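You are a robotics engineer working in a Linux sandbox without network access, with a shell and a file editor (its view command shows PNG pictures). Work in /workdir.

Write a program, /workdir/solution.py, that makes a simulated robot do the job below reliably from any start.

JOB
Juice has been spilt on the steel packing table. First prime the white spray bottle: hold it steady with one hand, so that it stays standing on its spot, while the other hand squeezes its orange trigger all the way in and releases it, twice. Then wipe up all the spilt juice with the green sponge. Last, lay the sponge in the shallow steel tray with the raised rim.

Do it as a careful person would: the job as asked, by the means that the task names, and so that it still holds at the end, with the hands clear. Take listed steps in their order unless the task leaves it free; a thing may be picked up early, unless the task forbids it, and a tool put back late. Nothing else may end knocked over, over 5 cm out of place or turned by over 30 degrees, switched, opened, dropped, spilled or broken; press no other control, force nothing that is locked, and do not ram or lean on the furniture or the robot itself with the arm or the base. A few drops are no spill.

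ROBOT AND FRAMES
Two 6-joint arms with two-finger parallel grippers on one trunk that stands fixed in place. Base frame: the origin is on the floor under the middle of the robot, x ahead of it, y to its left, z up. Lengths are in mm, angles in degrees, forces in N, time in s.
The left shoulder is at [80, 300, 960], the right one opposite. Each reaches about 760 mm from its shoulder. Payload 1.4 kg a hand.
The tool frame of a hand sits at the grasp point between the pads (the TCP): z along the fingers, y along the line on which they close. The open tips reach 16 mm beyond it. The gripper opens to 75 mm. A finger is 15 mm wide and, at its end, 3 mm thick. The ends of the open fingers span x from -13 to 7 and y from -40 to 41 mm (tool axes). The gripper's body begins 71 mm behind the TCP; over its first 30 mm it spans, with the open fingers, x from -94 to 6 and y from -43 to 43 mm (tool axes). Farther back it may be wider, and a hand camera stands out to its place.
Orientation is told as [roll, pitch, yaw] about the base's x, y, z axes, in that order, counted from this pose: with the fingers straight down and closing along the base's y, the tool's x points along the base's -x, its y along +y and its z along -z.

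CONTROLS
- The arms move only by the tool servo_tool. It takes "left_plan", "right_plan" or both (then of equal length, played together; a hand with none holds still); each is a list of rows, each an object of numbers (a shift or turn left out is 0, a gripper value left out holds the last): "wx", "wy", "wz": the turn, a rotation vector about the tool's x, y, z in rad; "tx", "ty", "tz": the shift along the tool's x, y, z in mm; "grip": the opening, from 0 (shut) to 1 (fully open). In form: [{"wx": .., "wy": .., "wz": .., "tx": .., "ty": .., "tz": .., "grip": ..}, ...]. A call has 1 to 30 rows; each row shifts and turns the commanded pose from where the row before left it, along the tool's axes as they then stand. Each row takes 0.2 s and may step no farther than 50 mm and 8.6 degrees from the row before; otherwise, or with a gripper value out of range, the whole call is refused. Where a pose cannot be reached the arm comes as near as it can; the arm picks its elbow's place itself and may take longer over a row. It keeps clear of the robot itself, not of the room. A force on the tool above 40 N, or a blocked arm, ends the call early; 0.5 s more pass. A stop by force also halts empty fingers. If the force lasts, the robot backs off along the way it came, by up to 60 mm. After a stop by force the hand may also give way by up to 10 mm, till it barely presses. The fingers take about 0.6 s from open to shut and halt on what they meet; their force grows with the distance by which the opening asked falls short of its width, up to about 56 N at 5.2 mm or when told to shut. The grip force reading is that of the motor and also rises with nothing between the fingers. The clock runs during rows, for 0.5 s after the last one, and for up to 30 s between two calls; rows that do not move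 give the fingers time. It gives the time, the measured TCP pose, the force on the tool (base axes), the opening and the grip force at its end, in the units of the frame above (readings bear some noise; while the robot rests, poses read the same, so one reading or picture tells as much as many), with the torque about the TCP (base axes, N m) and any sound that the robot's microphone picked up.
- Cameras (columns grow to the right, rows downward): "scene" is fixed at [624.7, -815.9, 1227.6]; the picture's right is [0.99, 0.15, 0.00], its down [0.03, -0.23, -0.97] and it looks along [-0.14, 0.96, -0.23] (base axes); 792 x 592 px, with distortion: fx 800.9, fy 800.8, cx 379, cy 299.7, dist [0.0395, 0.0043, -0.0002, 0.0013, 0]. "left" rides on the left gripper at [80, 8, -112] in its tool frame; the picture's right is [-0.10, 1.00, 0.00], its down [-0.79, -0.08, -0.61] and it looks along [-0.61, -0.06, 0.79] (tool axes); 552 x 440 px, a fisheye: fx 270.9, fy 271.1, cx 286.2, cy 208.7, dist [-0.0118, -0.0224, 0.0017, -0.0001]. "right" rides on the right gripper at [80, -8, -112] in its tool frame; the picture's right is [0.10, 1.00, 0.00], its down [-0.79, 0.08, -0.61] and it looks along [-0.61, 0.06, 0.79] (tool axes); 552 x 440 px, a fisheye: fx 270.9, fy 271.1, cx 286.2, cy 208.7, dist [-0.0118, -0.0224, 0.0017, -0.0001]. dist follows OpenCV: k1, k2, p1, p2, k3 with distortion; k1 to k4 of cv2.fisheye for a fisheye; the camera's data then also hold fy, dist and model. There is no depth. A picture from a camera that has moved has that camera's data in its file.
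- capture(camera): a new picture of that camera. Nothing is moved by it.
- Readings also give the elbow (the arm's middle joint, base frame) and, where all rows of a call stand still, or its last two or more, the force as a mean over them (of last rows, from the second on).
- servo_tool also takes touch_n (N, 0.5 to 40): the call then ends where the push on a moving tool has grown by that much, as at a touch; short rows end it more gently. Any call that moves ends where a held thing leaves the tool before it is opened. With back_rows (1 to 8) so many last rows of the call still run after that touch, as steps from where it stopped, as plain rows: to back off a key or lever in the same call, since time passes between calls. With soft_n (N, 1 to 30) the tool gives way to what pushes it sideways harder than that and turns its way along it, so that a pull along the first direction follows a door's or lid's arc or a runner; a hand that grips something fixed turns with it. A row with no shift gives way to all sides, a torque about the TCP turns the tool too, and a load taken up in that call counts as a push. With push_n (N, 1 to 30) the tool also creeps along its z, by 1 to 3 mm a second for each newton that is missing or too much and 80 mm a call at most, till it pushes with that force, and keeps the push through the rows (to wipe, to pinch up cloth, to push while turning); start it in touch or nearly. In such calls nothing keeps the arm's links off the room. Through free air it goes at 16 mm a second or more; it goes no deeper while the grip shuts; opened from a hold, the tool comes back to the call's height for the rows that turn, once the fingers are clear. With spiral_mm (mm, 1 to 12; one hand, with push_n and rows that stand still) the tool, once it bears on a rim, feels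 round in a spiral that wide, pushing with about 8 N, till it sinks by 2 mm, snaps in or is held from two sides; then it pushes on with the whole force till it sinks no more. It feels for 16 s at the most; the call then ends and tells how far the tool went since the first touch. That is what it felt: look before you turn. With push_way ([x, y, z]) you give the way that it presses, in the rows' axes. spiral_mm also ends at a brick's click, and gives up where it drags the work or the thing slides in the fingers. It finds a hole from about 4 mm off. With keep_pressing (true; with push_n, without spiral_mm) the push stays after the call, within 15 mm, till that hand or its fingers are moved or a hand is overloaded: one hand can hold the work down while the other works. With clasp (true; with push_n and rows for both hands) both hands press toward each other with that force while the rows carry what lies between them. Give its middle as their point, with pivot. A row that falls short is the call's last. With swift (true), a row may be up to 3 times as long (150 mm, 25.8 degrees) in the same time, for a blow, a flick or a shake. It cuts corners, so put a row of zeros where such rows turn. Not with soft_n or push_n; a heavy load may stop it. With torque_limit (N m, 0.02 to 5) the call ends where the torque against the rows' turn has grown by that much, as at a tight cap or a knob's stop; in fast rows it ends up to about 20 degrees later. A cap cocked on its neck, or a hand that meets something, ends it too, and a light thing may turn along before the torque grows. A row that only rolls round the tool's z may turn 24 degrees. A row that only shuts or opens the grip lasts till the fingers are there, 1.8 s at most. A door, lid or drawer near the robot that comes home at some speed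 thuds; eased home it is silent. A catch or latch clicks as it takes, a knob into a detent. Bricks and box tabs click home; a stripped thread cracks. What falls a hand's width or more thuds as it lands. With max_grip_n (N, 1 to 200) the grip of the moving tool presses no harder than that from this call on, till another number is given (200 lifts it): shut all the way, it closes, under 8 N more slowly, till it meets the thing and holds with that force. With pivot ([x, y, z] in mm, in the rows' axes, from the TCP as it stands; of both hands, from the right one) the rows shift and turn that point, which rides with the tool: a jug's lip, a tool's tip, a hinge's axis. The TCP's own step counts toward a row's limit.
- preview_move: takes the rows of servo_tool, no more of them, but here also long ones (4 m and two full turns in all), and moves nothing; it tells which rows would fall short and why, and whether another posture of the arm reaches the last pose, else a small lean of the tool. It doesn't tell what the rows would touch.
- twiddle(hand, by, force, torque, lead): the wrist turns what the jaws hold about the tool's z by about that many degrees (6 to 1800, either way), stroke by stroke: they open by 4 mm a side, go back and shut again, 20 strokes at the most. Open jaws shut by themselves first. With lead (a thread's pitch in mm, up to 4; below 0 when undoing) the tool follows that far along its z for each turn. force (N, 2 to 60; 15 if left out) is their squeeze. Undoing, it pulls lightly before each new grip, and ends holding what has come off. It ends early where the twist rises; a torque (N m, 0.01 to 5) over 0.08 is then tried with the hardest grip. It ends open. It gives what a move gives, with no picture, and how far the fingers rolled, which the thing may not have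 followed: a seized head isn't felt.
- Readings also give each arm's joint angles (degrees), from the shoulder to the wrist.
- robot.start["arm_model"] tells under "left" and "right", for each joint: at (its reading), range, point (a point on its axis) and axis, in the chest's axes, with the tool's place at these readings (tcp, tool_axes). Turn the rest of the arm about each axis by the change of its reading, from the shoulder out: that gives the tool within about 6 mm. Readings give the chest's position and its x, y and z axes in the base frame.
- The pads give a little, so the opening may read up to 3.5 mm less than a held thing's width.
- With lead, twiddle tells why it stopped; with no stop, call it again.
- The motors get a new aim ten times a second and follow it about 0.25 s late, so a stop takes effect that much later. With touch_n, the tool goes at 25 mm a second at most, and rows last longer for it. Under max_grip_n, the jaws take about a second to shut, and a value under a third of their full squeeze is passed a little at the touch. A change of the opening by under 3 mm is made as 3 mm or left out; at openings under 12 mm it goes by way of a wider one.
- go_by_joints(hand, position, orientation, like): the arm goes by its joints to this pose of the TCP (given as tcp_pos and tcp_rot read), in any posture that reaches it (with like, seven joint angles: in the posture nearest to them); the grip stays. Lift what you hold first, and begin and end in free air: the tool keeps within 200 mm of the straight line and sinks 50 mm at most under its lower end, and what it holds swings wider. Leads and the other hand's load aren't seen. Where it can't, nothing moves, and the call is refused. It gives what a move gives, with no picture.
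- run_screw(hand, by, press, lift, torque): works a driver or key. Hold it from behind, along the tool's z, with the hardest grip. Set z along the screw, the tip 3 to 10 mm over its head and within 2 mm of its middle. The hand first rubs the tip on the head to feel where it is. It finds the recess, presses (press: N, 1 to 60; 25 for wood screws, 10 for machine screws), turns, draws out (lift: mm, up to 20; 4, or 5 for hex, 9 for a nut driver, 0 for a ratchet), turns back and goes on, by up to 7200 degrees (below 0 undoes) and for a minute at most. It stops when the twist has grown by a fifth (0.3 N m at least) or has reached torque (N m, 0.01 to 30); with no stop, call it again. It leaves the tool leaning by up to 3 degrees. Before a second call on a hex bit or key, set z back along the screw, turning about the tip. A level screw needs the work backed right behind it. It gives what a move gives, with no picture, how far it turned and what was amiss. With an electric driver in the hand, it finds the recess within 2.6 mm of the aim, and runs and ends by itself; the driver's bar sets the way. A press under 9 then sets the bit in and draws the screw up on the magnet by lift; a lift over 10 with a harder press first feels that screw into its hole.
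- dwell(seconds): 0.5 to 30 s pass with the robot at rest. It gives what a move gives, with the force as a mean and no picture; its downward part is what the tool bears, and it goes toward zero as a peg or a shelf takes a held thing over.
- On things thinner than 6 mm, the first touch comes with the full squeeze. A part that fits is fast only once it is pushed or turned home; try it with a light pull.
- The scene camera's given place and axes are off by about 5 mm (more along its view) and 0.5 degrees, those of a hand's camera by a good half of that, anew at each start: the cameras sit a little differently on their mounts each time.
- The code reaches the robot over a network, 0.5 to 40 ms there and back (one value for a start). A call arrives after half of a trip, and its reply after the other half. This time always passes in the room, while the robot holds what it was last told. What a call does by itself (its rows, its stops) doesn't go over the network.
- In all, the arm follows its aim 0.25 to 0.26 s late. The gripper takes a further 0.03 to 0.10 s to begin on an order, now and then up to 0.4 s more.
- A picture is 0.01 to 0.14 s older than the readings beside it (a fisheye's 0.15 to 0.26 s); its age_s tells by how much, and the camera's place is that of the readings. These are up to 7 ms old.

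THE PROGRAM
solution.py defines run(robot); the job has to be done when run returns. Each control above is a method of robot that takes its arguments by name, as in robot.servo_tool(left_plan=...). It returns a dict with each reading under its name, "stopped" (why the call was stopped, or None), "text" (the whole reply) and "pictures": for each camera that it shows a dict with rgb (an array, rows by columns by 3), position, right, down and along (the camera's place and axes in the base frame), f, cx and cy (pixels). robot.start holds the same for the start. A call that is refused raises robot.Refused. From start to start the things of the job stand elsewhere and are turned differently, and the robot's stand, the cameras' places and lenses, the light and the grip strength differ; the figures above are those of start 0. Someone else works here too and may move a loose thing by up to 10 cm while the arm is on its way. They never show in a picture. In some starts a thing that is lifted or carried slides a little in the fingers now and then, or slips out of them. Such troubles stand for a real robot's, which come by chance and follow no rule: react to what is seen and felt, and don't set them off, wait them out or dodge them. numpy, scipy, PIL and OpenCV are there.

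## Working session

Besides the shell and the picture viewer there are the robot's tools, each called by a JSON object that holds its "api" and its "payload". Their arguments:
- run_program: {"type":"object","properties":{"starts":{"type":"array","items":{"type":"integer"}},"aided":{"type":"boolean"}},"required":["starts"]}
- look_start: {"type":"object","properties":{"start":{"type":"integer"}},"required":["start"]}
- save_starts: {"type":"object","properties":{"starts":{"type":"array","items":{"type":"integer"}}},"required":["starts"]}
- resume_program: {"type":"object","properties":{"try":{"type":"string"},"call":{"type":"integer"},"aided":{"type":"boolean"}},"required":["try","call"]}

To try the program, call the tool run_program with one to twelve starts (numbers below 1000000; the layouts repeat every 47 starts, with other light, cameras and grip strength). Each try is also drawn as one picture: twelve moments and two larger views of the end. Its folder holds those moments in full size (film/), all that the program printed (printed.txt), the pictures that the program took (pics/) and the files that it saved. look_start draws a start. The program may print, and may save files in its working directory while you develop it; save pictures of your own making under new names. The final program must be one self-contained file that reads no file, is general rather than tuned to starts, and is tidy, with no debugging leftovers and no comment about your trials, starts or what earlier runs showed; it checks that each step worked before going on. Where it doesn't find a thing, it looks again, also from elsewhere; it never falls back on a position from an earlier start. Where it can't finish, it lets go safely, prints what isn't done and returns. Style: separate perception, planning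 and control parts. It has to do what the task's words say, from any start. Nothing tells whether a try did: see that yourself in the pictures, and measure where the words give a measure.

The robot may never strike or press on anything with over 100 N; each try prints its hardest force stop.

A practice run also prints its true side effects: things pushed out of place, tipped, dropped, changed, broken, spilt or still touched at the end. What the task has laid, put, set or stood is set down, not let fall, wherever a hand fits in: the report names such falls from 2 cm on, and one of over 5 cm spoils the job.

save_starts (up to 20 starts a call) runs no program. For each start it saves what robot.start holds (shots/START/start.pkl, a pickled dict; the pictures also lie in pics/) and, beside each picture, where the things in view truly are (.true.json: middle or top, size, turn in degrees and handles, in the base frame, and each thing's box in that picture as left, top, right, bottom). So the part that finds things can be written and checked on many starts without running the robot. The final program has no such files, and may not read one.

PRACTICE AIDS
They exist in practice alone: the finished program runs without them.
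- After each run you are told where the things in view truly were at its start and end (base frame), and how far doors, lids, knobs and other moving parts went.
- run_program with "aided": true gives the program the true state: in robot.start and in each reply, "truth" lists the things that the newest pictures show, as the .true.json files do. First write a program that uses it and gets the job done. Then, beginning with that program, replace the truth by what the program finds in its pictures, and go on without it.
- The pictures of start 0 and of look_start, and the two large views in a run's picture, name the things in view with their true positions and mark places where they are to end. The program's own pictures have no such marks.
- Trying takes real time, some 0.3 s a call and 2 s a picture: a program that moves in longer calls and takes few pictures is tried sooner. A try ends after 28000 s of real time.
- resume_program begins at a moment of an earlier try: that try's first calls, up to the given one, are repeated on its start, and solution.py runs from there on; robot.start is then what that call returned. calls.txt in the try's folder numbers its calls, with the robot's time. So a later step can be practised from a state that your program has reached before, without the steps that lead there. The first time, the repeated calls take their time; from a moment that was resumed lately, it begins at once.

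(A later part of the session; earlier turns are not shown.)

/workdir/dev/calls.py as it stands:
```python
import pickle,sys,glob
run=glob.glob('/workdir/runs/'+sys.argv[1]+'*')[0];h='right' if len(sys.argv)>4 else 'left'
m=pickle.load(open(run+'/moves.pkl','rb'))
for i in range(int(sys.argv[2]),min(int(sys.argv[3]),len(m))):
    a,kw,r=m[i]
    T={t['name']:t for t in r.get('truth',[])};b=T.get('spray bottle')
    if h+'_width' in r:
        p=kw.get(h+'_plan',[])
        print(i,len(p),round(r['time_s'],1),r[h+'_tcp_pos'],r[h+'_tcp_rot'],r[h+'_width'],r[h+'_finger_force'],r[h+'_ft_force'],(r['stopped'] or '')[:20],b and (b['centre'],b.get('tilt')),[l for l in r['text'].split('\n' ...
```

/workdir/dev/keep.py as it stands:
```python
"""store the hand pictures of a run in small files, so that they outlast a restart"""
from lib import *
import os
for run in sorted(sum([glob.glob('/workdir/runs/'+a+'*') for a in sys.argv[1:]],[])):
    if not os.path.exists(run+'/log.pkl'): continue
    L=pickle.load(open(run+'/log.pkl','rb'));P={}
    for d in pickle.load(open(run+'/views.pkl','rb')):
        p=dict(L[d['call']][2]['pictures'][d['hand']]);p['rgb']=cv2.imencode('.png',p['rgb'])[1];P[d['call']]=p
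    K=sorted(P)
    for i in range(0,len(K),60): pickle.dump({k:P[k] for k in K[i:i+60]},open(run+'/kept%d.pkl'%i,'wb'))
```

{"api": "run_program", "payload": {"starts": [48,89,156,344,62,351,330,69], "aided": true}}

```text
start 48: the program ran to its end; ended at 358 s after 277 calls; force stops 0; side effects: none; picture: runs/040_start48/film.png
truly, at the start (base frame, mm): spray bottle middle [821.0, 216.0, 1035.0], turned -172.0 degrees; third spray bottle trigger middle [858.0, 222.0, 1125.0], turned to -0.0 degrees (shut 0.0, open 20.0); sponge middle [480.0, 130.0, 915.0]; shallow steel tray middle [549.0, -190.0, 911.0], turned 176.0 degrees; label scale print button middle [606.0, -488.0, 919.0], slid to -0.0 (shut 0.0, open 3.0); label scale tare button middle [606.0, -522.0, 919.0], slid to -0.0 (shut 0.0, open 3.0); label scale middle [716.0, -430.0, 909.0], turned -90.0 degrees
truly, at the end (base frame, mm): spray bottle middle [812.0, 208.0, 1035.0], turned -175.0 degrees; third spray bottle trigger middle [848.0, 211.0, 1125.0], turned to -0.0 degrees (shut 0.0, open 20.0); sponge middle [480.0, 130.0, 915.0]; shallow steel tray middle [549.0, -190.0, 911.0], turned 176.0 degrees; bag sealer bar middle [763.0, 23.0, 1019.0], turned to 22.0 degrees (shut 0.0, open 22.0); stopcock middle [1023.0, 320.0, 1140.0], turned to 0.0 degrees (shut 90.0, open 0.0); granola pouch middle [1039.0, 170.0, 995.0], turned -90.0 degrees
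truly, parts that move: third spray bottle trigger turns from 0 (shut) to 20 (open) degrees: -0 at the start, -0 to 20 on the way, -0 at the end; label scale print button slides from 0 (shut) to 3 (open) mm: -0 at the start, -0 to -0 on the way, -0 at the end; label scale tare button slides from 0 (shut) to 3 (open) mm: -0 at the start, -0 to -0 on the way, -0 at the end; bag sealer bar turns from 0 (shut) to 22 (open) degrees: 22 at the start, 22 to 22 on the way, 22 at the end; stopcock turns from 90 (shut) to 0 (open) degrees: 0 at the start, 0 to 0 on the way, 0 at the end
The two hands cannot both get at the bottle as it stands; for the priming it is moved by 152 mm and turned by 30 degrees.
priming the bottle: the bottle has slid in the fingers
Done.
cpu 88.1 calls 278

start 89: the program ran to its end; ended at 608 s after 474 calls; force stops 0; side effects: none; picture: runs/040_start89/film.png
truly, at the start (base frame, mm): spray bottle middle [821.0, 183.0, 1035.0], turned 179.0 degrees; third spray bottle trigger middle [857.0, 182.0, 1125.0], turned to -0.0 degrees (shut 0.0, open 20.0); sponge middle [480.0, 130.0, 915.0]; shallow steel tray middle [618.0, -201.0, 911.0], turned -2.0 degrees; label scale print button middle [596.0, -488.0, 919.0], slid to -0.0 (shut 0.0, open 3.0); label scale tare button middle [596.0, -522.0, 919.0], slid to -0.0 (shut 0.0, open 3.0); label scale middle [706.0, -430.0, 909.0], turned -90.0 degrees; label scale pan middle [730.0, -430.0, 929.0], slid to 0.2 (shut 0.0, open 9.0)
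truly, at the end (base frame, mm): spray bottle middle [821.0, 185.0, 1035.0], turned 178.0 degrees; third spray bottle trigger middle [858.0, 184.0, 1125.0], turned to -0.0 degrees (shut 0.0, open 20.0); sponge middle [480.0, 130.0, 915.0]; shallow steel tray middle [618.0, -201.0, 911.0], turned -2.0 degrees; bag sealer bar middle [763.0, 23.0, 1019.0], turned to 22.0 degrees (shut 0.0, open 22.0); stopcock middle [1023.0, 320.0, 1140.0], turned to 0.0 degrees (shut 90.0, open 0.0); granola pouch middle [1029.0, 170.0, 995.0], turned -90.0 degrees; granola pouch middle [1029.0, 55.0, 995.0], turned -90.0 degrees
truly, parts that move: third spray bottle trigger turns from 0 (shut) to 20 (open) degrees: -0 at the start, -0 to 20 on the way, -0 at the end; label scale print button slides from 0 (shut) to 3 (open) mm: -0 at the start, -0 to -0 on the way, -0 at the end; label scale tare button slides from 0 (shut) to 3 (open) mm: -0 at the start, -0 to -0 on the way, -0 at the end; label scale pan slides from 0 (shut) to 9 (open) mm: 0.2 at the start, 0.2 to 0.2 on the way, 0.2 at the end; bag sealer bar turns from 0 (shut) to 22 (open) degrees: 22 at the start, 22 to 22 on the way, 22 at the end; stopcock turns from 90 (shut) to 0 (open) degrees: 0 at the start, 0 to 0 on the way, 0 at the end
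priming the bottle: no way was found for both hands to get at the bottle
The two hands cannot both get at the bottle as it stands; for the priming it is moved by 142 mm and turned by 45 degrees.
priming the bottle: the bottle is not in the hand
The two hands cannot both get at the bottle as it stands; for the priming it is moved by 142 mm and turned by 50 degrees.
priming the bottle: the bottle is not in the hand
The two hands cannot both get at the bottle as it stands; for the priming it is moved by 115 mm and turned by 54 degrees.
Done.
cpu 139.1 calls 475

start 156: the program ran to its end; ended at 416 s after 308 calls; force stops 0; side effects: none; picture: runs/040_start156/film.png
truly, at the start (base frame, mm): spray bottle middle [820.0, 189.0, 1035.0], turned 11.0 degrees; third spray bottle trigger middle [784.0, 182.0, 1125.0], turned to -0.0 degrees (shut 0.0, open 20.0); sponge middle [480.0, 130.0, 915.0]; shallow steel tray middle [612.0, -196.0, 911.0], turned 87.0 degrees; label scale print button middle [601.0, -488.0, 919.0], slid to -0.0 (shut 0.0, open 3.0); label scale tare button middle [601.0, -522.0, 919.0], slid to -0.0 (shut 0.0, open 3.0); label scale middle [711.0, -430.0, 909.0], turned -90.0 degrees
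truly, at the end (base frame, mm): spray bottle middle [816.0, 180.0, 1036.0], turned 4.0 degrees; third spray bottle trigger middle [781.0, 177.0, 1127.0], turned to -0.0 degrees (shut 0.0, open 20.0); sponge middle [480.0, 130.0, 915.0]; shallow steel tray middle [612.0, -196.0, 911.0], turned 87.0 degrees; bag sealer bar middle [763.0, 23.0, 1019.0], turned to 22.0 degrees (shut 0.0, open 22.0); stopcock middle [1023.0, 320.0, 1140.0], turned to 0.0 degrees (shut 90.0, open 0.0); granola pouch middle [1034.0, 170.0, 995.0], turned -90.0 degrees; granola pouch middle [1034.0, 55.0, 995.0], turned -90.0 degrees
truly, parts that move: third spray bottle trigger turns from 0 (shut) to 20 (open) degrees: -0 at the start, -0 to 20 on the way, -0 at the end; label scale print button slides from 0 (shut) to 3 (open) mm: -0 at the start, -0 to -0 on the way, -0 at the end; label scale tare button slides from 0 (shut) to 3 (open) mm: -0 at the start, -0 to -0 on the way, -0 at the end; bag sealer bar turns from 0 (shut) to 22 (open) degrees: 22 at the start, 22 to 22 on the way, 22 at the end; stopcock turns from 90 (shut) to 0 (open) degrees: 0 at the start, 0 to 0 on the way, 0 at the end
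The two hands cannot both get at the bottle as it stands; for the priming it is moved by 172 mm and turned by 45 degrees.
priming the bottle: the bottle is not where it was
The two hands cannot both get at the bottle as it stands; for the priming it is moved by 172 mm and turned by 45 degrees.
Done.
cpu 120.7 calls 309

start 344: the program ran to its end; ended at 497 s after 343 calls; force stops 0; side effects: none; picture: runs/040_start344/film.png
truly, at the start (base frame, mm): spray bottle middle [820.0, 189.0, 1035.0], turned 11.0 degrees; third spray bottle trigger middle [784.0, 182.0, 1125.0], turned to -0.0 degrees (shut 0.0, open 20.0); sponge middle [480.0, 130.0, 915.0]; shallow steel tray middle [612.0, -196.0, 911.0], turned 87.0 degrees; label scale print button middle [601.0, -488.0, 919.0], slid to -0.0 (shut 0.0, open 3.0); label scale tare button middle [601.0, -522.0, 919.0], slid to -0.0 (shut 0.0, open 3.0); label scale middle [711.0, -430.0, 909.0], turned -90.0 degrees
truly, at the end (base frame, mm): spray bottle middle [818.0, 188.0, 1035.0], turned 5.0 degrees; third spray bottle trigger middle [782.0, 185.0, 1125.0], turned to -0.0 degrees (shut 0.0, open 20.0); sponge middle [480.0, 130.0, 915.0]; shallow steel tray middle [612.0, -196.0, 911.0], turned 87.0 degrees; bag sealer bar middle [763.0, 23.0, 1019.0], turned to 22.0 degrees (shut 0.0, open 22.0); stopcock middle [1023.0, 320.0, 1140.0], turned to 0.0 degrees (shut 90.0, open 0.0); granola pouch middle [1034.0, 170.0, 995.0], turned -90.0 degrees; granola pouch middle [1034.0, 55.0, 995.0], turned -90.0 degrees
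truly, parts that move: third spray bottle trigger turns from 0 (shut) to 20 (open) degrees: -0 at the start, -0 to 20 on the way, -0 at the end; label scale print button slides from 0 (shut) to 3 (open) mm: -0 at the start, -0 to -0 on the way, -0 at the end; label scale tare button slides from 0 (shut) to 3 (open) mm: -0 at the start, -0 to -0 on the way, -0 at the end; bag sealer bar turns from 0 (shut) to 22 (open) degrees: 22 at the start, 22 to 22 on the way, 22 at the end; stopcock turns from 90 (shut) to 0 (open) degrees: 0 at the start, 0 to 0 on the way, 0 at the end
The two hands cannot both get at the bottle as it stands; for the priming it is moved by 172 mm and turned by 45 degrees.
priming the bottle: the bottle is not where it was
The two hands cannot both get at the bottle as it stands; for the priming it is moved by 171 mm and turned by 45 degrees.
priming the bottle: the bottle is not where it was
The two hands cannot both get at the bottle as it stands; for the priming it is moved by 171 mm and turned by 45 degrees.
priming the bottle: the bottle is not where it was
The two hands cannot both get at the bottle as it stands; for the priming it is moved by 171 mm and turned by 45 degrees.
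Done.
cpu 146.8 calls 344

start 62: the program ran to its end; ended at 453 s after 353 calls; force stops 0; side effects: none; picture: runs/040_start62/film.png
truly, at the start (base frame, mm): spray bottle middle [820.0, 189.0, 1035.0], turned 11.0 degrees; third spray bottle trigger middle [784.0, 182.0, 1125.0], turned to -0.0 degrees (shut 0.0, open 20.0); sponge middle [480.0, 130.0, 915.0]; shallow steel tray middle [612.0, -196.0, 911.0], turned 87.0 degrees; label scale print button middle [601.0, -488.0, 919.0], slid to -0.0 (shut 0.0, open 3.0); label scale tare button middle [601.0, -522.0, 919.0], slid to -0.0 (shut 0.0, open 3.0); label scale middle [711.0, -430.0, 909.0], turned -90.0 degrees
truly, at the end (base frame, mm): spray bottle middle [815.0, 179.0, 1036.0], turned 5.0 degrees; third spray bottle trigger middle [781.0, 176.0, 1127.0], turned to -0.0 degrees (shut 0.0, open 20.0); sponge middle [480.0, 130.0, 915.0]; shallow steel tray middle [612.0, -196.0, 911.0], turned 87.0 degrees; bag sealer bar middle [763.0, 23.0, 1019.0], turned to 22.0 degrees (shut 0.0, open 22.0); stopcock middle [1023.0, 320.0, 1140.0], turned to 0.0 degrees (shut 90.0, open 0.0); granola pouch middle [1034.0, 170.0, 995.0], turned -90.0 degrees; granola pouch middle [1034.0, 55.0, 995.0], turned -90.0 degrees
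truly, parts that move: third spray bottle trigger turns from 0 (shut) to 20 (open) degrees: -0 at the start, -0 to 20 on the way, -0 at the end; label scale print button slides from 0 (shut) to 3 (open) mm: -0 at the start, -0 to -0 on the way, -0 at the end; label scale tare button slides from 0 (shut) to 3 (open) mm: -0 at the start, -0 to -0 on the way, -0 at the end; bag sealer bar turns from 0 (shut) to 22 (open) degrees: 22 at the start, 22 to 22 on the way, 22 at the end; stopcock turns from 90 (shut) to 0 (open) degrees: 0 at the start, 0 to 0 on the way, 0 at the end
The two hands cannot both get at the bottle as it stands; for the priming it is moved by 167 mm and turned by 60 degrees.
priming the bottle: the bottle is not in the hand
The two hands cannot both get at the bottle as it stands; for the priming it is moved by 168 mm and turned by 42 degrees.
Done.
cpu 111.9 calls 354

start 351: the program ran to its end; ended at 366 s after 290 calls; force stops 0; side effects: none; picture: runs/040_start351/film.png
truly, at the start (base frame, mm): spray bottle middle [819.0, 215.0, 1035.0], turned -159.0 degrees; third spray bottle trigger middle [854.0, 228.0, 1125.0], turned to -0.0 degrees (shut 0.0, open 20.0); sponge middle [480.0, 130.0, 915.0]; shallow steel tray middle [609.0, -217.0, 911.0], turned 176.0 degrees; label scale print button middle [596.0, -488.0, 919.0], slid to -0.0 (shut 0.0, open 3.0); label scale tare button middle [596.0, -522.0, 919.0], slid to -0.0 (shut 0.0, open 3.0); label scale middle [706.0, -430.0, 909.0], turned -90.0 degrees; label scale pan middle [730.0, -430.0, 929.0], slid to 0.2 (shut 0.0, open 9.0)
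truly, at the end (base frame, mm): spray bottle middle [808.0, 215.0, 1035.0], turned -173.0 degrees; third spray bottle trigger middle [844.0, 220.0, 1125.0], turned to -0.0 degrees (shut 0.0, open 20.0); sponge middle [480.0, 130.0, 915.0]; shallow steel tray middle [609.0, -217.0, 911.0], turned 176.0 degrees; bag sealer bar middle [763.0, 23.0, 1019.0], turned to 22.0 degrees (shut 0.0, open 22.0); stopcock middle [1023.0, 320.0, 1140.0], turned to 0.0 degrees (shut 90.0, open 0.0); granola pouch middle [1029.0, 170.0, 995.0], turned -90.0 degrees
truly, parts that move: third spray bottle trigger turns from 0 (shut) to 20 (open) degrees: -0 at the start, -0 to 20 on the way, -0 at the end; label scale print button slides from 0 (shut) to 3 (open) mm: -0 at the start, -0 to -0 on the way, -0 at the end; label scale tare button slides from 0 (shut) to 3 (open) mm: -0 at the start, -0 to -0 on the way, -0 at the end; label scale pan slides from 0 (shut) to 9 (open) mm: 0.2 at the start, 0.2 to 0.2 on the way, 0.2 at the end; bag sealer bar turns from 0 (shut) to 22 (open) degrees: 22 at the start, 22 to 22 on the way, 22 at the end; stopcock turns from 90 (shut) to 0 (open) degrees: 0 at the start, 0 to 0 on the way, 0 at the end
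The two hands cannot both get at the bottle as it stands; for the priming it is moved by 148 mm and turned by 15 degrees.
Done.
cpu 79.2 calls 291

start 330: the program ran to its end; ended at 353 s after 281 calls; force stops 0; side effects: none; picture: runs/040_start330/film.png
truly, at the start (base frame, mm): spray bottle middle [821.0, 216.0, 1035.0], turned -172.0 degrees; third spray bottle trigger middle [858.0, 222.0, 1125.0], turned to -0.0 degrees (shut 0.0, open 20.0); sponge middle [480.0, 130.0, 915.0]; shallow steel tray middle [549.0, -190.0, 911.0], turned 176.0 degrees; label scale print button middle [606.0, -488.0, 919.0], slid to -0.0 (shut 0.0, open 3.0); label scale tare button middle [606.0, -522.0, 919.0], slid to -0.0 (shut 0.0, open 3.0); label scale middle [716.0, -430.0, 909.0], turned -90.0 degrees
truly, at the end (base frame, mm): spray bottle middle [820.0, 211.0, 1035.0], turned -178.0 degrees; third spray bottle trigger middle [857.0, 212.0, 1125.0], turned to -0.0 degrees (shut 0.0, open 20.0); sponge middle [480.0, 130.0, 915.0]; shallow steel tray middle [549.0, -190.0, 911.0], turned 176.0 degrees; bag sealer bar middle [763.0, 23.0, 1019.0], turned to 22.0 degrees (shut 0.0, open 22.0); stopcock middle [1023.0, 320.0, 1140.0], turned to 0.0 degrees (shut 90.0, open 0.0); granola pouch middle [1039.0, 170.0, 995.0], turned -90.0 degrees
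truly, parts that move: third spray bottle trigger turns from 0 (shut) to 20 (open) degrees: -0 at the start, -0 to 20 on the way, -0 at the end; label scale print button slides from 0 (shut) to 3 (open) mm: -0 at the start, -0 to -0 on the way, -0 at the end; label scale tare button slides from 0 (shut) to 3 (open) mm: -0 at the start, -0 to -0 on the way, -0 at the end; bag sealer bar turns from 0 (shut) to 22 (open) degrees: 22 at the start, 22 to 22 on the way, 22 at the end; stopcock turns from 90 (shut) to 0 (open) degrees: 0 at the start, 0 to 0 on the way, 0 at the end
The two hands cannot both get at the bottle as it stands; for the priming it is moved by 165 mm and turned by 30 degrees.
Done.
cpu 84.6 calls 282

start 69: the program ran to its end; ended at 347 s after 284 calls; force stops 0; side effects: none; picture: runs/040_start69/film.png
truly, at the start (base frame, mm): spray bottle middle [819.0, 215.0, 1035.0], turned -159.0 degrees; third spray bottle trigger middle [854.0, 228.0, 1125.0], turned to -0.0 degrees (shut 0.0, open 20.0); sponge middle [480.0, 130.0, 915.0]; shallow steel tray middle [609.0, -217.0, 911.0], turned 176.0 degrees; label scale print button middle [596.0, -488.0, 919.0], slid to -0.0 (shut 0.0, open 3.0); label scale tare button middle [596.0, -522.0, 919.0], slid to -0.0 (shut 0.0, open 3.0); label scale middle [706.0, -430.0, 909.0], turned -90.0 degrees; label scale pan middle [730.0, -430.0, 929.0], slid to 0.2 (shut 0.0, open 9.0)
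truly, at the end (base frame, mm): spray bottle middle [819.0, 215.0, 1035.0], turned -172.0 degrees; third spray bottle trigger middle [855.0, 220.0, 1125.0], turned to -0.0 degrees (shut 0.0, open 20.0); sponge middle [480.0, 130.0, 915.0]; shallow steel tray middle [609.0, -217.0, 911.0], turned 176.0 degrees; bag sealer bar middle [763.0, 23.0, 1019.0], turned to 22.0 degrees (shut 0.0, open 22.0); stopcock middle [1023.0, 320.0, 1140.0], turned to 0.0 degrees (shut 90.0, open 0.0); granola pouch middle [1029.0, 170.0, 995.0], turned -90.0 degrees
truly, parts that move: third spray bottle trigger turns from 0 (shut) to 20 (open) degrees: -0 at the start, -0 to 20 on the way, -0 at the end; label scale print button slides from 0 (shut) to 3 (open) mm: -0 at the start, -0 to -0 on the way, -0 at the end; label scale tare button slides from 0 (shut) to 3 (open) mm: -0 at the start, -0 to -0 on the way, -0 at the end; label scale pan slides from 0 (shut) to 9 (open) mm: 0.2 at the start, 0.2 to 0.2 on the way, 0.2 at the end; bag sealer bar turns from 0 (shut) to 22 (open) degrees: 22 at the start, 22 to 22 on the way, 22 at the end; stopcock turns from 90 (shut) to 0 (open) degrees: 0 at the start, 0 to 0 on the way, 0 at the end
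The two hands cannot both get at the bottle as it stands; for the priming it is moved by 167 mm and turned by 15 degrees.
Done.
cpu 67.5 calls 285
```

```bash
cd /workdir/dev && export OMP_NUM_THREADS=1 OPENBLAS_NUM_THREADS=1 && python3 keep.py 040; cd ..; for r in 040_start156 040_start62 040_start344 039_start109; do echo == $r; grep -vE 'squeez' runs/$r/log.txt | cut -c1-220 | tail -14; done; grep -B4 SETBACK runs/040_start344/log.txt; grep -E "escaped" -B2 runs/040_start*/log.txt
```

```text
== 040_start156
280 369s slide 3.16 19.4 [-9.8, -0.4, -10.2]
282 372s slide 2.86 20.2 [-12.1, -0.1, -11.0]
284 376s slide 2.29 18.86 [-10.8, 1.0, -10.9]
286 379s slide 3.06 18.96 [8.0, 0.1, -6.1]
289 384s slide 0.0 17.64 [-10.6, 3.5, -10.6]
294 390s TRUTH way [ 833.2  185.2  917.  -174.7] est [ 832.7  186.5  915.3 -174.5] sealer [763.2  18.8 900.   89.7] [ 822.  180. 1038.] yaw 5.0 tilt 4 foot 899.0 trig -0.0
295 390s slide 4.01 14.98 [11.3, -3.3, -5.6]
298 398s TRUTH lowered bottle [ 822.  181. 1037.] yaw 4.0 tilt 4 foot 899.0 trig -0.0
302 402s TRUTH released [ 816.  180. 1036.] yaw 4.0 tilt 1 foot 900.0 trig -0.0
306 409s track sealer 0.72 283 [ 1.6 -0.7  3.7 -0.3 -0.  -1.2]
306 409s track sealer 0.81 293 [-2.9  0.5 -1.2 -0.1 -0.1  1.8]
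306 409s find bottle [0.74, 0.69] [0.68, 0.69]
308 416s find bottle [0.74, 0.73] [0.75, 0.73]
308 416s astray 8.31 7.02
== 040_start62
327 410s slide -1.44 23.62 [-9.6, 0.5, -9.8]
329 412s slide -1.88 18.94 [-11.2, 0.9, -10.3]
331 413s slide 3.79 19.82 [-20.5, 2.2, -13.1]
333 416s slide 4.24 21.45 [-11.9, 2.4, -10.6]
335 420s slide 0.0 20.19 [-2.8, 0.2, -7.3]
339 425s TRUTH way [ 833.2  184.9  917.  -174.9] est [ 831.   184.5  918.7 -175.1] sealer [761.4  19.9 900.   89.8] [ 821.  179. 1042.] yaw 5.0 tilt 5 foot 903.0 trig -0.0
340 425s slide 0.0 18.23 [-7.2, 2.1, -9.7]
343 433s TRUTH lowered bottle [ 822.  179. 1038.] yaw 5.0 tilt 4 foot 899.0 trig -0.0
347 438s TRUTH released [ 815.  179. 1036.] yaw 5.0 tilt 2 foot 899.0 trig -0.0
351 445s track sealer 0.76 283 [ 1.8 -1.8  3.5 -0.3 -0.  -0.7]
351 445s track sealer 0.7 292 [-2.3  0.6  0.5 -0.1 -0.1  1. ]
351 445s find bottle [0.77, 0.62] [0.75, 0.62]
353 453s find bottle [0.68, 0.67] [0.67, 0.66]
353 453s astray 8.02 5.93
== 040_start344
305 441s slide -1.84 19.42 [-8.9, 1.1, -8.9]
309 445s slide -1.0 19.33 [5.6, -0.1, -6.8]
313 448s slide -2.38 15.64 [2.0, 0.0, -10.1]
317 453s slide 3.81 16.18 [-22.3, 1.1, -13.2]
320 458s slide 0.0 16.66 [-11.0, 2.6, -10.5]
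329 469s TRUTH way [ 832.   186.6  917.  -174.8] est [ 826.4  187.7  916.  -174.8] sealer [761.7  19.5 900.   89.6] [ 824.  187. 1041.] yaw 5.0 tilt 3 foot 903.0 trig -0.0
330 469s slide 1.83 15.76 [-0.5, 1.2, -7.0]
333 477s TRUTH lowered bottle [ 824.  187. 1036.] yaw 4.0 tilt 2 foot 899.0 trig -0.0
337 482s TRUTH released [ 818.  188. 1035.] yaw 5.0 tilt 0 foot 900.0 trig -0.0
341 489s track sealer 0.7 282 [ 1.5  1.2  3.1 -0.3 -0.  -1.5]
341 489s track sealer 0.72 293 [-2.3  1.   1.5 -0.1 -0.1  1.1]
341 489s find bottle [0.7, 0.65] [0.7, 0.63]
343 497s find bottle [0.73, 0.67] [0.72, 0.66]
343 497s astray 2.1 5.48
== 039_start109
254 302s slide 5.05 15.81 [-10.1, -0.7, -9.2]
256 304s slide 4.69 16.27 [-9.4, -0.4, -9.9]
259 307s slide 5.1 13.39 [-3.1, 1.0, -9.7]
261 311s slide 5.6 18.26 [-12.2, 1.7, -10.3]
263 314s slide 5.02 17.23 [-12.1, 1.7, -10.1]
267 320s TRUTH way [ 825.7  191.   917.  -168.8] est [ 825.   190.6  918.2 -168.7] sealer [762.3  19.6 900.   89.9] [ 817.  186. 1041.] yaw 11.0 tilt 3 foot 904.0 trig -0.0
268 320s slide 4.8 17.84 [1.6, 0.3, -6.9]
270 327s TRUTH lowered bottle [ 818.  186. 1037.] yaw 10.0 tilt 3 foot 899.0 trig -0.0
274 332s TRUTH released [ 816.  183. 1036.] yaw 10.0 tilt 2 foot 899.0 trig -0.0
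278 339s track sealer 0.72 280 [ 0.6 -1.2  2.6 -0.4  0.  -0.8]
278 339s track sealer 0.75 292 [-2.   0.3  0.5 -0.1 -0.1  0.8]
278 339s find bottle [0.79, 0.74] [0.76, 0.74]
280 347s find bottle [0.73, 0.73] [0.73, 0.7]
280 347s astray 3.69 0.0
17 53s track bottle 0.49 167 [-5.6  2.3  6.4  0.1 -0.   0.3]
20 56s track bottle 0.51 156 [-3.   4.2 -0.7  0.   0.   0.3]
25 60s track bottle 0.48 140 [-2.8  1.  -2.5 -0.  -0.  -0.2]
25 60s find bottle [0.28] [0.29]
25 60s SETBACK priming the bottle the bottle is not where it was
--
32 79s carry left az175 dip-20 r0 z252 [-160.   -60.   -44.8]
35 98s track bottle 0.6 187 [-5.1 -3.1 -2.7  0.   0.  -1.2]
37 100s track bottle 0.47 170 [-6.1  1.5  4.3  0.1 -0.   0.3]
37 100s find bottle [0.18] [0.21]
37 100s SETBACK priming the bottle the bottle is not where it was
--
43 117s carry left az175 dip-20 r0 z252 [-160.   -60.   -44.8]
46 135s track bottle 0.54 184 [-6.5 -2.6 -1.7  0.   0.  -0.4]
48 138s track bottle 0.45 168 [-6.   1.2  5.2  0.1 -0.   0.1]
48 138s find bottle [0.2] [0.2]
48 138s SETBACK priming the bottle the bottle is not where it was
runs/040_start62/log.txt-50 87s servo stop left stopped in row 2 (left hand): the held thing left the tool; the commanded pose is now the measured one []
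runs/040_start62/log.txt-50 87s SETBACK priming the bottle the bottle is not in the hand
runs/040_start62/log.txt:53 91s TRUTH escaped bottle [ 824.  192. 1035.] yaw 8.0 tilt 0 foot 900.0 trig -0.0
--
runs/040_start89/log.txt-67 110s servo stop left stopped in row 3 (left hand): the held thing left the tool; the commanded pose is now the measured one []
runs/040_start89/log.txt-67 110s SETBACK priming the bottle the bottle is not in the hand
runs/040_start89/log.txt:70 114s TRUTH escaped bottle [ 825.  178. 1035.] yaw 174.0 tilt 0 foot 900.0 trig -0.0
--
runs/040_start89/log.txt-136 198s servo stop left stopped in row 4 (left hand): the held thing left the tool; the commanded pose is now the measured one []
runs/040_start89/log.txt-136 198s SETBACK priming the bottle the bottle is not in the hand
runs/040_start89/log.txt:139 201s TRUTH escaped bottle [ 792.  199. 1036.] yaw 173.0 tilt 1 foot 899.0 trig -0.0
```

```bash
cd /workdir && python3 dev/calls.py 040_start62 322 348 | cut -c1-170; echo; python3 dev/calls.py 040_start156 256 303 | cut -c1-170; grep slide runs/040_start156/log.txt | tail -16
```

```text
323 3 408.2 [717.9, 256.8, 1189.1] [-179.5, -67.1, 165.8] 23.9 42.6 [-8.8, -0.6, -10.0]  ([768.0, 250.0, 1048.0], 0) 
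324 2 409.1 [718.0, 255.3, 1194.5] [179.5, -66.6, 166.6] 23.9 42.7 [-9.0, 0.8, -9.4]  ([769.0, 251.0, 1054.0], 1) 
326 3 410.5 [731.6, 256.7, 1196.2] [-179.9, -66.2, 166.0] 23.9 42.5 [-9.6, 0.5, -9.8]  ([784.0, 250.0, 1056.0], 1) 
328 3 411.9 [750.6, 254.5, 1193.7] [179.7, -66.7, 166.2] 23.9 42.2 [-11.2, 0.9, -10.3]  ([802.0, 251.0, 1053.0], 0) 
330 3 413.4 [764.9, 242.0, 1194.3] [178.9, -66.3, 167.5] 23.9 42.5 [-20.5, 2.2, -13.1]  ([807.0, 244.0, 1048.0], 4) 
332 4 416.4 [777.1, 225.6, 1195.9] [179.5, -66.2, 166.3] 23.9 43.0 [-11.9, 2.4, -10.6]  ([819.0, 227.0, 1049.0], 4) 
334 9 420.5 [775.7, 201.9, 1193.8] [-175.2, -66.7, 177.3] 23.9 42.4 [-2.8, 0.2, -7.3]  ([822.0, 210.0, 1047.0], 4) 
336 4 423.5 [777.2, 178.8, 1193.0] [-173.9, -66.9, -177.7] 23.9 42.3 [8.5, -2.1, -5.2]  ([820.0, 181.0, 1044.0], 5) 
337 2 424.4 [779.2, 181.8, 1191.1] [-174.9, -67.2, -176.7] 23.9 42.2 [-8.8, 1.7, -8.6]  ([820.0, 181.0, 1042.0], 5) 
338 2 425.4 [779.5, 178.0, 1191.8] [-175.0, -67.0, -177.4] 23.9 42.6 [-7.2, 2.1, -9.7]  ([821.0, 179.0, 1042.0], 5) 
341 0 428.1 [779.7, 178.3, 1191.6] [-175.0, -67.0, -177.3] 23.9 42.6 [-6.2, 1.0, -9.6]  ([821.0, 179.0, 1042.0], 5) 
342 24 433.4 [780.2, 176.5, 1178.6] [-175.2, -67.1, -177.0] 23.9 43.0 [-10.4, 1.8, -0.7]  ([822.0, 179.0, 1038.0], 4) 
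344 2 434.6 [781.5, 176.4, 1177.0] [-175.0, -66.8, -177.1] 33.8 0.0 [2.2, -1.4, 1.5]  ([815.0, 179.0, 1036.0], 2) 
345 2 435.7 [781.0, 176.6, 1178.2] [-175.8, -66.6, -176.2] 75.0 0.0 [0.4, -0.6, 1.5]  ([815.0, 179.0, 1036.0], 2) 
346 9 438.0 [694.8, 179.5, 1142.6] [-174.6, -66.5, -177.3] 75.0 0.1 [9.4, -1.5, -0.6]  ([815.0, 179.0, 1036.0], 2) 

256 3 345.7 [656.3, 178.7, 1193.6] [174.7, -66.0, 140.7] 24.0 43.7 [-6.1, -0.8, -8.6]  ([693.0, 158.0, 1058.0], 1) 
258 3 347.1 [657.8, 195.4, 1194.6] [173.9, -65.8, 141.6] 24.0 43.0 [-4.9, -1.8, -8.0]  ([695.0, 175.0, 1059.0], 2) 
260 3 348.6 [656.5, 208.6, 1195.3] [173.3, -65.9, 141.9] 24.0 43.1 [-1.5, -0.9, -9.4]  ([694.0, 189.0, 1060.0], 1) 
262 4 350.2 [672.3, 223.4, 1194.2] [173.3, -66.2, 141.9] 24.0 43.0 [-8.8, -1.0, -9.4]  ([709.0, 204.0, 1059.0], 1) 
264 9 352.8 [689.2, 239.7, 1175.7] [-178.6, -68.5, 151.2] 24.0 42.6 [7.5, 0.4, -7.1]  ([726.0, 229.0, 1037.0], 2) 
265 3 353.9 [684.2, 233.5, 1184.1] [178.5, -67.2, 152.9] 24.0 43.4 [4.8, 0.4, -8.8]  ([725.0, 223.0, 1045.0], 1) 
266 2 354.8 [680.3, 234.5, 1193.2] [176.7, -66.3, 154.3] 24.0 43.0 [5.0, -0.1, -7.2]  ([724.0, 222.0, 1055.0], 1) 
268 9 359.0 [692.2, 242.9, 1186.9] [-178.2, -67.2, 165.1] 24.0 42.9 [7.4, 1.5, -8.0]  ([739.0, 239.0, 1048.0], 1) 
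269 2 359.9 [691.5, 240.5, 1187.4] [179.9, -67.2, 166.3] 24.0 43.5 [-2.2, -0.2, -10.4]  ([739.0, 238.0, 1048.0], 0) 
270 2 360.8 [691.2, 238.8, 1190.0] [179.8, -66.9, 166.1] 24.0 43.1 [-0.1, 0.4, -10.7]  ([739.0, 236.0, 1051.0], 0) 
272 4 362.4 [703.0, 254.3, 1202.2] [179.7, -65.4, 166.2] 24.0 43.3 [-6.0, -1.2, -8.5]  ([744.0, 250.0, 1060.0], 3) 
273 3 363.5 [706.8, 253.4, 1191.2] [-179.9, -66.4, 165.6] 24.0 43.2 [-4.4, -0.8, -7.0]  ([745.0, 250.0, 1049.0], 4) 
275 3 364.9 [722.1, 254.5, 1192.2] [-179.6, -66.4, 165.6] 24.0 42.9 [-9.6, -0.6, -9.6]  ([761.0, 251.0, 1050.0], 4) 
277 3 366.4 [736.3, 252.6, 1192.1] [179.9, -67.0, 166.3] 24.0 43.0 [-9.0, -0.1, -9.9]  ([774.0, 253.0, 1049.0], 5) 
279 3 369.3 [753.0, 254.9, 1191.7] [-179.4, -66.8, 165.5] 24.0 43.0 [-9.8, -0.4, -10.2]  ([790.0, 252.0, 1048.0], 5) 
281 4 372.5 [766.5, 239.8, 1191.9] [-180.0, -67.1, 165.8] 24.0 43.0 [-12.1, -0.1, -11.0]  ([804.0, 241.0, 1048.0], 5) 
283 4 375.7 [784.1, 224.5, 1191.2] [-178.8, -67.0, 165.3] 24.0 42.7 [-10.8, 1.0, -10.9]  ([820.0, 224.0, 1046.0], 5) 
285 3 378.6 [782.6, 208.6, 1191.9] [-178.9, -67.0, 164.9] 24.0 43.2 [8.0, 0.1, -6.1]  ([820.0, 209.0, 1046.0], 5) 
287 9 382.8 [775.5, 189.0, 1185.5] [-174.9, -67.8, 177.1] 24.0 43.3 [-9.6, 2.5, -8.9]  ([817.0, 197.0, 1042.0], 5) 
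288 2 383.7 [777.2, 185.1, 1189.1] [-175.7, -67.4, 177.5] 24.0 43.3 [-10.6, 3.5, -10.6]  ([819.0, 193.0, 1046.0], 5) 
290 4 386.8 [779.7, 177.3, 1189.2] [-173.6, -67.2, -179.4] 24.0 43.2 [3.4, -1.3, -4.3]  ([818.0, 178.0, 1043.0], 5) 
291 2 387.7 [782.4, 183.1, 1185.7] [-174.9, -67.1, -177.0] 24.0 42.7 [4.7, -1.6, -6.5]  ([820.0, 182.0, 1038.0], 5) 
292 2 388.6 [782.4, 178.3, 1184.7] [-174.3, -66.6, -178.1] 24.0 42.5 [16.6, -4.9, -3.6]  ([822.0, 181.0, 1038.0], 4) 
293 2 389.5 [782.3, 179.9, 1184.2] [-174.0, -66.7, -178.3] 24.0 43.2 [11.3, -3.3, -5.6]  ([822.0, 180.0, 1038.0], 4) 
296 0 392.3 [782.3, 179.9, 1184.2] [-174.0, -66.7, -178.3] 24.0 43.1 [12.4, -3.5, -4.3]  ([822.0, 180.0, 1038.0], 4) 
297 24 397.7 [782.7, 180.7, 1175.5] [-173.1, -67.0, -179.5] 24.0 43.7 [-6.8, 1.2, -0.5]  ([822.0, 181.0, 1037.0], 4) 
299 2 398.6 [782.7, 180.7, 1175.5] [-173.1, -67.0, -179.5] 33.8 0.0 [-8.0, 2.5, -0.8]  ([816.0, 180.0, 1036.0], 1) 
300 2 399.7 [782.7, 180.7, 1175.5] [-173.1, -67.0, -179.5] 74.9 0.1 [-7.6, 2.4, -0.7]  ([816.0, 180.0, 1036.0], 1) 
301 9 402.0 [706.9, 176.6, 1137.7] [-173.3, -66.5, -178.9] 74.9 0.1 [5.9, -1.7, -0.3]  ([816.0, 180.0, 1036.0], 1) 
255 344s slide -1.88 20.83 [2.2, -0.3, -7.3]
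257 346s slide -1.96 23.81 [-6.1, -0.8, -8.6]
259 347s slide -2.47 24.77 [-4.9, -1.8, -8.0]
261 349s slide -1.14 25.17 [-1.5, -0.9, -9.4]
263 350s slide -0.91 23.76 [-8.8, -1.0, -9.4]
267 355s slide -0.27 23.16 [5.0, -0.1, -7.2]
271 361s slide -2.35 20.07 [-0.1, 0.4, -10.7]
274 364s slide 2.87 21.01 [-4.4, -0.8, -7.0]
276 365s slide 2.32 21.9 [-9.6, -0.6, -9.6]
278 366s slide 3.46 20.73 [-9.0, -0.1, -9.9]
280 369s slide 3.16 19.4 [-9.8, -0.4, -10.2]
282 372s slide 2.86 20.2 [-12.1, -0.1, -11.0]
284 376s slide 2.29 18.86 [-10.8, 1.0, -10.9]
286 379s slide 3.06 18.96 [8.0, 0.1, -6.1]
289 384s slide 0.0 17.64 [-10.6, 3.5, -10.6]
295 390s slide 4.01 14.98 [11.3, -3.3, -5.6]
```

```bash
cd /workdir && sed -n 1,218p src/d_find.py; sed -n 355,432p src/d_find.py
```

```text
# ----- finding the things anywhere on the table -----

def table_grid(step, height=0.0):
    """Points (rows along y, columns along x) that cover the part of the table within reach."""
    x, y = np.meshgrid(np.arange(*WORK_X, step), np.arange(*WORK_Y, step))
    return np.dstack([x, y, np.full(x.shape, TABLE_Z + height)])


def colour_at(view, colour, points):
    """How much of a colour the picture has at points in space; nan where it does not show them."""
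    pixels = view.project(points)
    return np.where(view.shows(pixels), sample(view.colours[colour], pixels), np.nan)


def peaks(score, apart, least, count):
    """Row and column of the highest local maxima of a map."""
    found = np.argwhere((score == ndimage.maximum_filter(score, 2 * apart + 1)) & (score > least))
    return [tuple(cell) for cell in found[np.argsort(-score[tuple(found.T)])[:count]]]


def rough_poses(view, parts, spot, yaws, shifts):
    """For each yaw, the shift from spot at which the outline best divides the colours: (merit, pose)."""
    colours = np.array([part.colour for part in parts])
    margin = 2.5 * np.linalg.norm(spot + shifts - view.eye, axis=1)[:, None, None] / view.focal[0]
    result = []
    for yaw in yaws:
        frame = upright(*spot, yaw)
        points, outward, owner = outline(parts, apply(inverse(frame), view.eye), 6.0)
        merit = 0
        for colour in np.unique(colours[owner]):
            own = colours[owner] == colour
            inner, outer = (colour_at(view, colour, apply(frame, points[own] + side * outward[own]) + shifts[:, None])
                            for side in (-margin, margin))
            merit += np.nan_to_num(np.clip((inner - outer) / 0.2, -0.3, 1), nan=0.3).sum(1) / math.sqrt(own.sum())
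        result.append((merit.max(), shift(*shifts[merit.argmax()]) @ frame))
    return result


def refined(view, parts, rough, count, screens):
    """The fits that start from the best rough poses."""
    starts = [frame for _, frame in sorted(rough, key=lambda entry: -entry[0])[:count]]
    return [fit(view, parts, frame, doubt_about(view, frame), screens=screens) for frame in starts]


def fit_near(view, parts, guess, screens):
    """The fit of a shape that is within a centimetre or so of the guess."""
    colours = np.array([part.colour for part in parts])
    points, outward, owner = outline(parts, apply(inverse(guess), view.eye), 4.0)
    points, outward = apply(guess, points), outward @ guess[:3, :3].T
    sight = points.mean(0) - view.eye
    margin = max(1.3, 1.5 * np.linalg.norm(sight) / view.focal[0])
    across, steps = unit(np.cross(sight, UP)), np.arange(-14, 15, 2)
    shifts = lattice(steps, steps, np.arange(-12, 13, 4)) @ unit([across, np.cross(across, sight), sight])
    inner, outer = (view.project((points + side * outward)[:, None] + shifts) for side in (-margin, margin))
    merit = np.where(view.shows(outer), np.minimum(contrast(view, colours[owner], inner, outer) / 0.2, 1), 0.4)
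    start = shift(*shifts[np.argmax(merit.mean(0) - (shifts ** 2).sum(1) / 60 ** 2)]) @ guess
    doubt = doubt_about(view, start, (4, 4, 0, 0, 0, 5), (4, 0.25))
    first = np.clip(4 * view.focal[0] / np.linalg.norm(sight), 4, 9)
    return fit(view, parts, start, doubt, np.geomspace(first, 2, 7).round(), screens)


def bottle_rating(sighting):
    return math.sqrt(sighting.share(WHITE_PARTS, 70) * sighting.share(ORANGE_PARTS, 18))


def search_bottle(view, screens):
    """Looks for the bearings of an orange collar on a white neck, then along them for the whole outline."""
    angles = np.radians(bearing(view.frame[:3, 2]) + np.arange(-70, 70, 0.25))
    sights = np.column_stack([np.cos(angles), np.sin(angles), 0 * angles])
    ranges = np.geomspace(110, 800, 70)
    foot = np.r_[view.eye[:2], TABLE_Z]
    grid, across = foot + ranges[:, None, None] * sights, np.cross(sights, UP)

    def orange(side, height):
        return np.nan_to_num(np.clip(colour_at(view, "orange", grid + side * across + height * UP), 0, 0.7))

    collar = np.max([orange(-7, height) + orange(7, height) for height in (211, 220, 229)], 0) / 2
    beside = np.minimum(orange(-26, 216), orange(26, 216))
    below = np.mean([orange(0, height) for height in (190, 160, 125)], 0)
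    rough = []
    for index, in peaks(ndimage.gaussian_filter(collar - 0.5 * beside - below, 2.0).max(0), 12, 0.08, 5):
        shifts = lattice(ranges - 350, (-5, 0, 5), (-4, 4)) @ np.array([sights[index], across[index], UP])
        rough += rough_poses(view, BOTTLE, foot + 350 * sights[index], range(0, 360, 20), shifts)
    return refined(view, BOTTLE, rough, 10, screens)


def search_by_colour(parts, height, yaws, span, view, screens):
    """Looks for a shape round the largest patches of its colour at that height above the table."""
    grid = table_grid(5.0, height)
    patch = ndimage.gaussian_filter((colour_at(view, parts[0].colour, grid) > 0.2).astype(float), 6.0)
    steps = np.arange(-span, span + 1, 6)
    rough = [entry for cell in peaks(patch, 16, 0.2, 2)
             for entry in rough_poses(view, parts, grid[cell] - height * UP, yaws, lattice(steps, steps, (0,)))]
    return refined(view, parts, rough, 3, screens)


def tilted_fits(view, parts, level, screens):
    """The fits of a shape that looks as if it lay at level, but is raised and tilted."""
    sight = level[:3, 3] - view.eye
    raised = shift(*sight / sight[2] * 0.6 * TRAY_SIZE[2]) @ level
    starts = raised @ pose(turn(0.25 * np.array([(1, 0, 0), (-1, 0, 0), (0, 1, 0), (0, -1, 0)])))
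    return [fit(view, parts, start, doubt_about(view, start, (20, 20, 4, 10, 10, 15)), screens=screens)
            for start in starts]


def slide_in_hand(view, tool, grasp, screens):
    """How far the bottle has slid down in a hand at tool, in whose pinch it may also swing;
    0 if the picture does not tell."""
    least, result = 0.65, 0.0
    for swing, slide in lattice(np.radians([0, -4, 4, -8, 8]), (0, 12, 24, 36)):
        start = shift(z=-slide) @ tool @ pose(turn((0, swing, 0))) @ inverse(grasp)
        doubt = doubt_about(view, start, (10, 10, 6, 3, 3, 5))
        sighting = fit(view, BOTTLE, start, doubt, (12, 8, 5, 3, 2, 2), screens)
        if sighting.share(least=50) > least:
            least, result = sighting.share(least=50), apply(tool @ inverse(grasp) - sighting.frame, 150 * UP)[2]
        if least > 0.8:
            break
    return result


Shape = namedtuple("Shape", "parts search rating")
SHAPES = {
    "bottle": Shape(BOTTLE, search_bottle, bottle_rating),
    "sponge": Shape(SPONGE, partial(search_by_colour, SPONGE, 20, range(0, 180, 15), 12),
                    lambda sighting: sighting.share(least=50) ** 2),
    "sealer": Shape(SEALER, partial(search_by_colour, SEALER, 40, range(0, 360, 90), 150),
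                    lambda sighting: 1.1 * sighting.share(least=120)),
}


def tray_support(view, frame):
    """How well the picture's edges run all round the rim and the foot of the wall of a tray at frame,
    and not over its smooth floor."""
    outward = TRAY_RIM_OUTWARD @ frame[:3, :3].T

    def edges(first, last, depth):
        points = apply(frame, TRAY_RIM) - depth * UP + np.arange(first, last + 1, 2)[:, None, None, None] * outward
        across, along = (colour_at(view, "light", points + 1.5 * way) - colour_at(view, "light", points - 1.5 * way)
                         for way in (outward, np.cross(outward, UP)))
        agreement = (across ** 2 - along ** 2) / (across ** 2 + along ** 2 + 0.025 ** 2)
        return np.nan_to_num(agreement, nan=0.05).mean((0, 2))

    wall = (2 * edges(-9, 7, 0) + edges(-20, -10, 16)) / 3
    return np.sqrt(np.maximum(wall, 0)).mean() ** 2 - 0.5 * edges(-48, -34, 19)[1::2].mean()


def tray_guesses(view):
    """The poses of the tray at which its rim lies best along the picture's edges."""
    step = 2.0
    grid = table_grid(step, TRAY_SIZE[2])
    along_y, along_x = np.nan_to_num(np.gradient(colour_at(view, "light", grid)))
    grain = (along_x + 1j * along_y) ** 2
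    grain /= np.abs(grain) + 0.012 ** 2
    guesses = []
    for yaw in range(0, 180, 4):
        spin = np.exp(1j * math.radians(yaw))
        points, outward = (line.reshape(-1, 3) @ (spin, 1j * spin, 0) for line in (TRAY_RIM, TRAY_RIM_OUTWARD))
        pattern = np.zeros((141, 141), complex)
        for out in range(-8, 7, 2):
            cells = (points + out * outward) / step + (70.5 + 70.5j)
            np.add.at(pattern, (cells.imag.astype(int), cells.real.astype(int)), outward ** 2 / 8 / len(points))
        match = sum(cv2.filter2D(np.float32(half(grain)), -1, np.float32(half(pattern))) for half in (np.real, np.imag))
        guesses += [upright(*grid[cell][:2], TABLE_Z, yaw) for cell in peaks(match, 5, 0.1, 4)]
    return guesses


def climb(merit, frame):
    """The upright pose near frame where merit is highest."""
    steps = np.vstack([np.zeros(3), np.eye(3), -np.eye(3)])
    for x, y, yaw in (size * steps.T for size in (4, 4, 4, 2, 2, 1)):
        frame = max(frame @ upright(x, y, 0, yaw / 2), key=merit)
    return frame


def search_tray(views):
    """The likeliest pose of the tray and its support; the picture that shows it best counts the most."""
    def merit(frame):
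        return np.linalg.norm([max(tray_support(view, frame), 0) for view in views])

    guesses = [frame for view in views for frame in sorted(tray_guesses(view), key=partial(tray_support, view))[-3:]]
    frame = max((climb(merit, guess) for guess in guesses), key=merit, default=pose())
    return frame, max(tray_support(view, frame) for view in views)


def search_spill(view):
    """The points of the largest orange patch that has bare steel all round it."""
    grid = table_grid(2.0)
    orange, light = colour_at(view, "orange", grid), colour_at(view, "light", grid)
    patches = ndimage.label(orange > 0.28)[0]
    sizes = np.bincount(patches.ravel())[1:]
    for label in np.argsort(-sizes)[:(sizes > 100).sum()] + 1:
        patch = patches == label
        away = ndimage.distance_transform_edt(~patch)
        ring = (away > 3) & (away < 8)
        steel = (np.abs(orange[ring]) < 0.22) & (np.abs(light[ring] - np.median(light[patch]) + 0.25) < 0.45)
        if steel.mean() > 0.85 and 0.33 < np.median(orange[patch]) < 0.7:
            return grid[patch]
    return np.zeros((0, 3))


def juice_near(view, spill, screens):
    """The points on or near the spill where the picture shows juice, and which of the spill's it shows.
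    Drops and smears are told by being yellower than the steel round them."""
    covered = view.hidden.copy()
    for part, frame in screens:
        cv2.fillConvexPoly(covered, cv2.convexHull(view.project(apply(frame, part.corners)).astype(np.int32)), 1)
    covered = cv2.dilate(covered, np.ones((11, 11), np.uint8))
    grid = table_grid(2.0)
    shown, shown_spill = (sample(covered, view.project(points), cv2.INTER_NEAREST, 1) == 0 for points in (grid, spill))
    orange, yellow = (sample(view.colours[colour], view.project(grid)) for colour in ("orange", "yellow"))
    rise = ndimage.gaussian_filter(yellow, 0.7) - ndimage.median_filter(yellow, 17)
    points = grid[shown & ((orange > 0.33) | (rise > 0.036))]
    return points[cKDTree(spill).query(points)[0] < 12], shown_spill


# ----- keeping track of the arms and the things -----
        """The points where the pictures show juice, and those of the spill that they do not show."""
        wet, shown = zip(*(juice_near(view, self.spill, self.screens("spill")) for view in views))
        LOG("inspect", [len(j) for j in wet], [round(s.mean(), 2) for s in shown], (~np.any(shown, 0)).sum())
        return np.vstack(wet), self.spill[~np.any(shown, 0)]

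    def track(self, name, view):
        """Looks for a thing where it is thought to be; tells whether it is there."""
        shape, guess = SHAPES[name], self.estimate.place(name)
        sighting = fit_near(view, shape.parts, guess, self.screens(name))
        LOG("track", name, round(sighting.share(least=50), 2), sighting.shown.sum(), difference(sighting.frame, guess) * [1, 1, 1, 57, 57, 57])
        return sighting.share(least=50) > self.FAIR and self.estimate.observe(name, view, sighting)

    def refresh(self, name, views):
        """Looks for a thing where it is thought to be, else anywhere; tells whether it was seen."""
        stayed = [self.track(name, view) for view in views if name in self.estimate.known]
        return any(stayed) or self.find(name, views)

    def find(self, name, views):
        """Looks for a thing anywhere in the pictures; tells whether it was found."""
        for view in views:
            view.frame = view.camera()
        special = {"tray": self.find_tray, "spill": self.find_spill, "sponge": self.find_sponge}
        return special[name](views) if name in special else self.find_shape(name, views)

    def find_tray(self, views):
        frame, support = search_tray(views)
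        LOG("tray", support, frame[:2, 3], bearing(frame[:3, 0]))
        if support > 0.3:
            self.estimate.put("tray", frame)
        return support > 0.3

    def tray_seems_moved(self, view):
        """Tells whether a picture shows the tray clearly better elsewhere than where it was."""
        expected, support = self.estimate.place("tray"), partial(tray_support, view)
        frame, best = search_tray([view])
        LOG("tray check", best, support(climb(support, expected)), gap(expected, frame)[0])
        return best > max(support(climb(support, expected)) + 0.07, 0.24) and gap(expected, frame)[0] > 15

    def find_sponge(self, views):
        """Looks for the sponge lying flat, else lying tilted, as it would on the tray's rim."""
        if self.find_shape("sponge", views):
            return True
        shape, screens = SHAPES["sponge"], self.screens("sponge")
        fits = [sighting for view in views for level in shape.search(view, screens)
                for sighting in tilted_fits(view, SPONGE, level.frame, screens) if shape.rating(sighting) > self.GOOD]
        LOG("tilted", [round(shape.rating(f), 2) for f in fits])
        if fits:
            self.estimate.put("sponge", max(fits, key=shape.rating).frame, tilted=True)
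        return bool(fits)

    def find_spill(self, views):
        for points in sorted(map(search_spill, views), key=len, reverse=True):
            if len(points) and all(np.mean(colour_at(view, "orange", points) < 0.2) < 0.4 for view in views):
                self.spill = points
                LOG("spill", len(points), points.min(0), points.max(0))
                return True
        return False

    def find_shape(self, name, views):
        """One picture has to show the thing well; in the others a clear outline will do."""
        shape, screens = SHAPES[name], self.screens(name)
        choices = []
        for view in views:
            for found in sorted(shape.search(view, screens), key=shape.rating)[-4:]:
                doubts = [9 * found.covariance + doubt_about(other, found.frame, (2, 2, 0, 0, 0, 3)) for other in views]
                sightings = [found if other is view else fit(other, shape.parts, found.frame, doubt, screens=screens)
                             for other, doubt in zip(views, doubts)]
                choices.append(sorted(zip(map(shape.rating, sightings), views, sightings), key=lambda entry: -entry[0]))
        best = max(choices, key=lambda choice: sum(entry[0] for entry in choice), default=[])
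        LOG("find", name, [round(entry[0], 2) for entry in best], [round(entry[2].share(least=120), 2) for entry in best])
        if not best or best[0][0] <= self.GOOD:
            return False
        for rating, view, sighting in best:
            if rating > self.GOOD or sighting.share(least=120) > self.CLEAR:
                self.estimate.observe(name, view, sighting)
        return True
```

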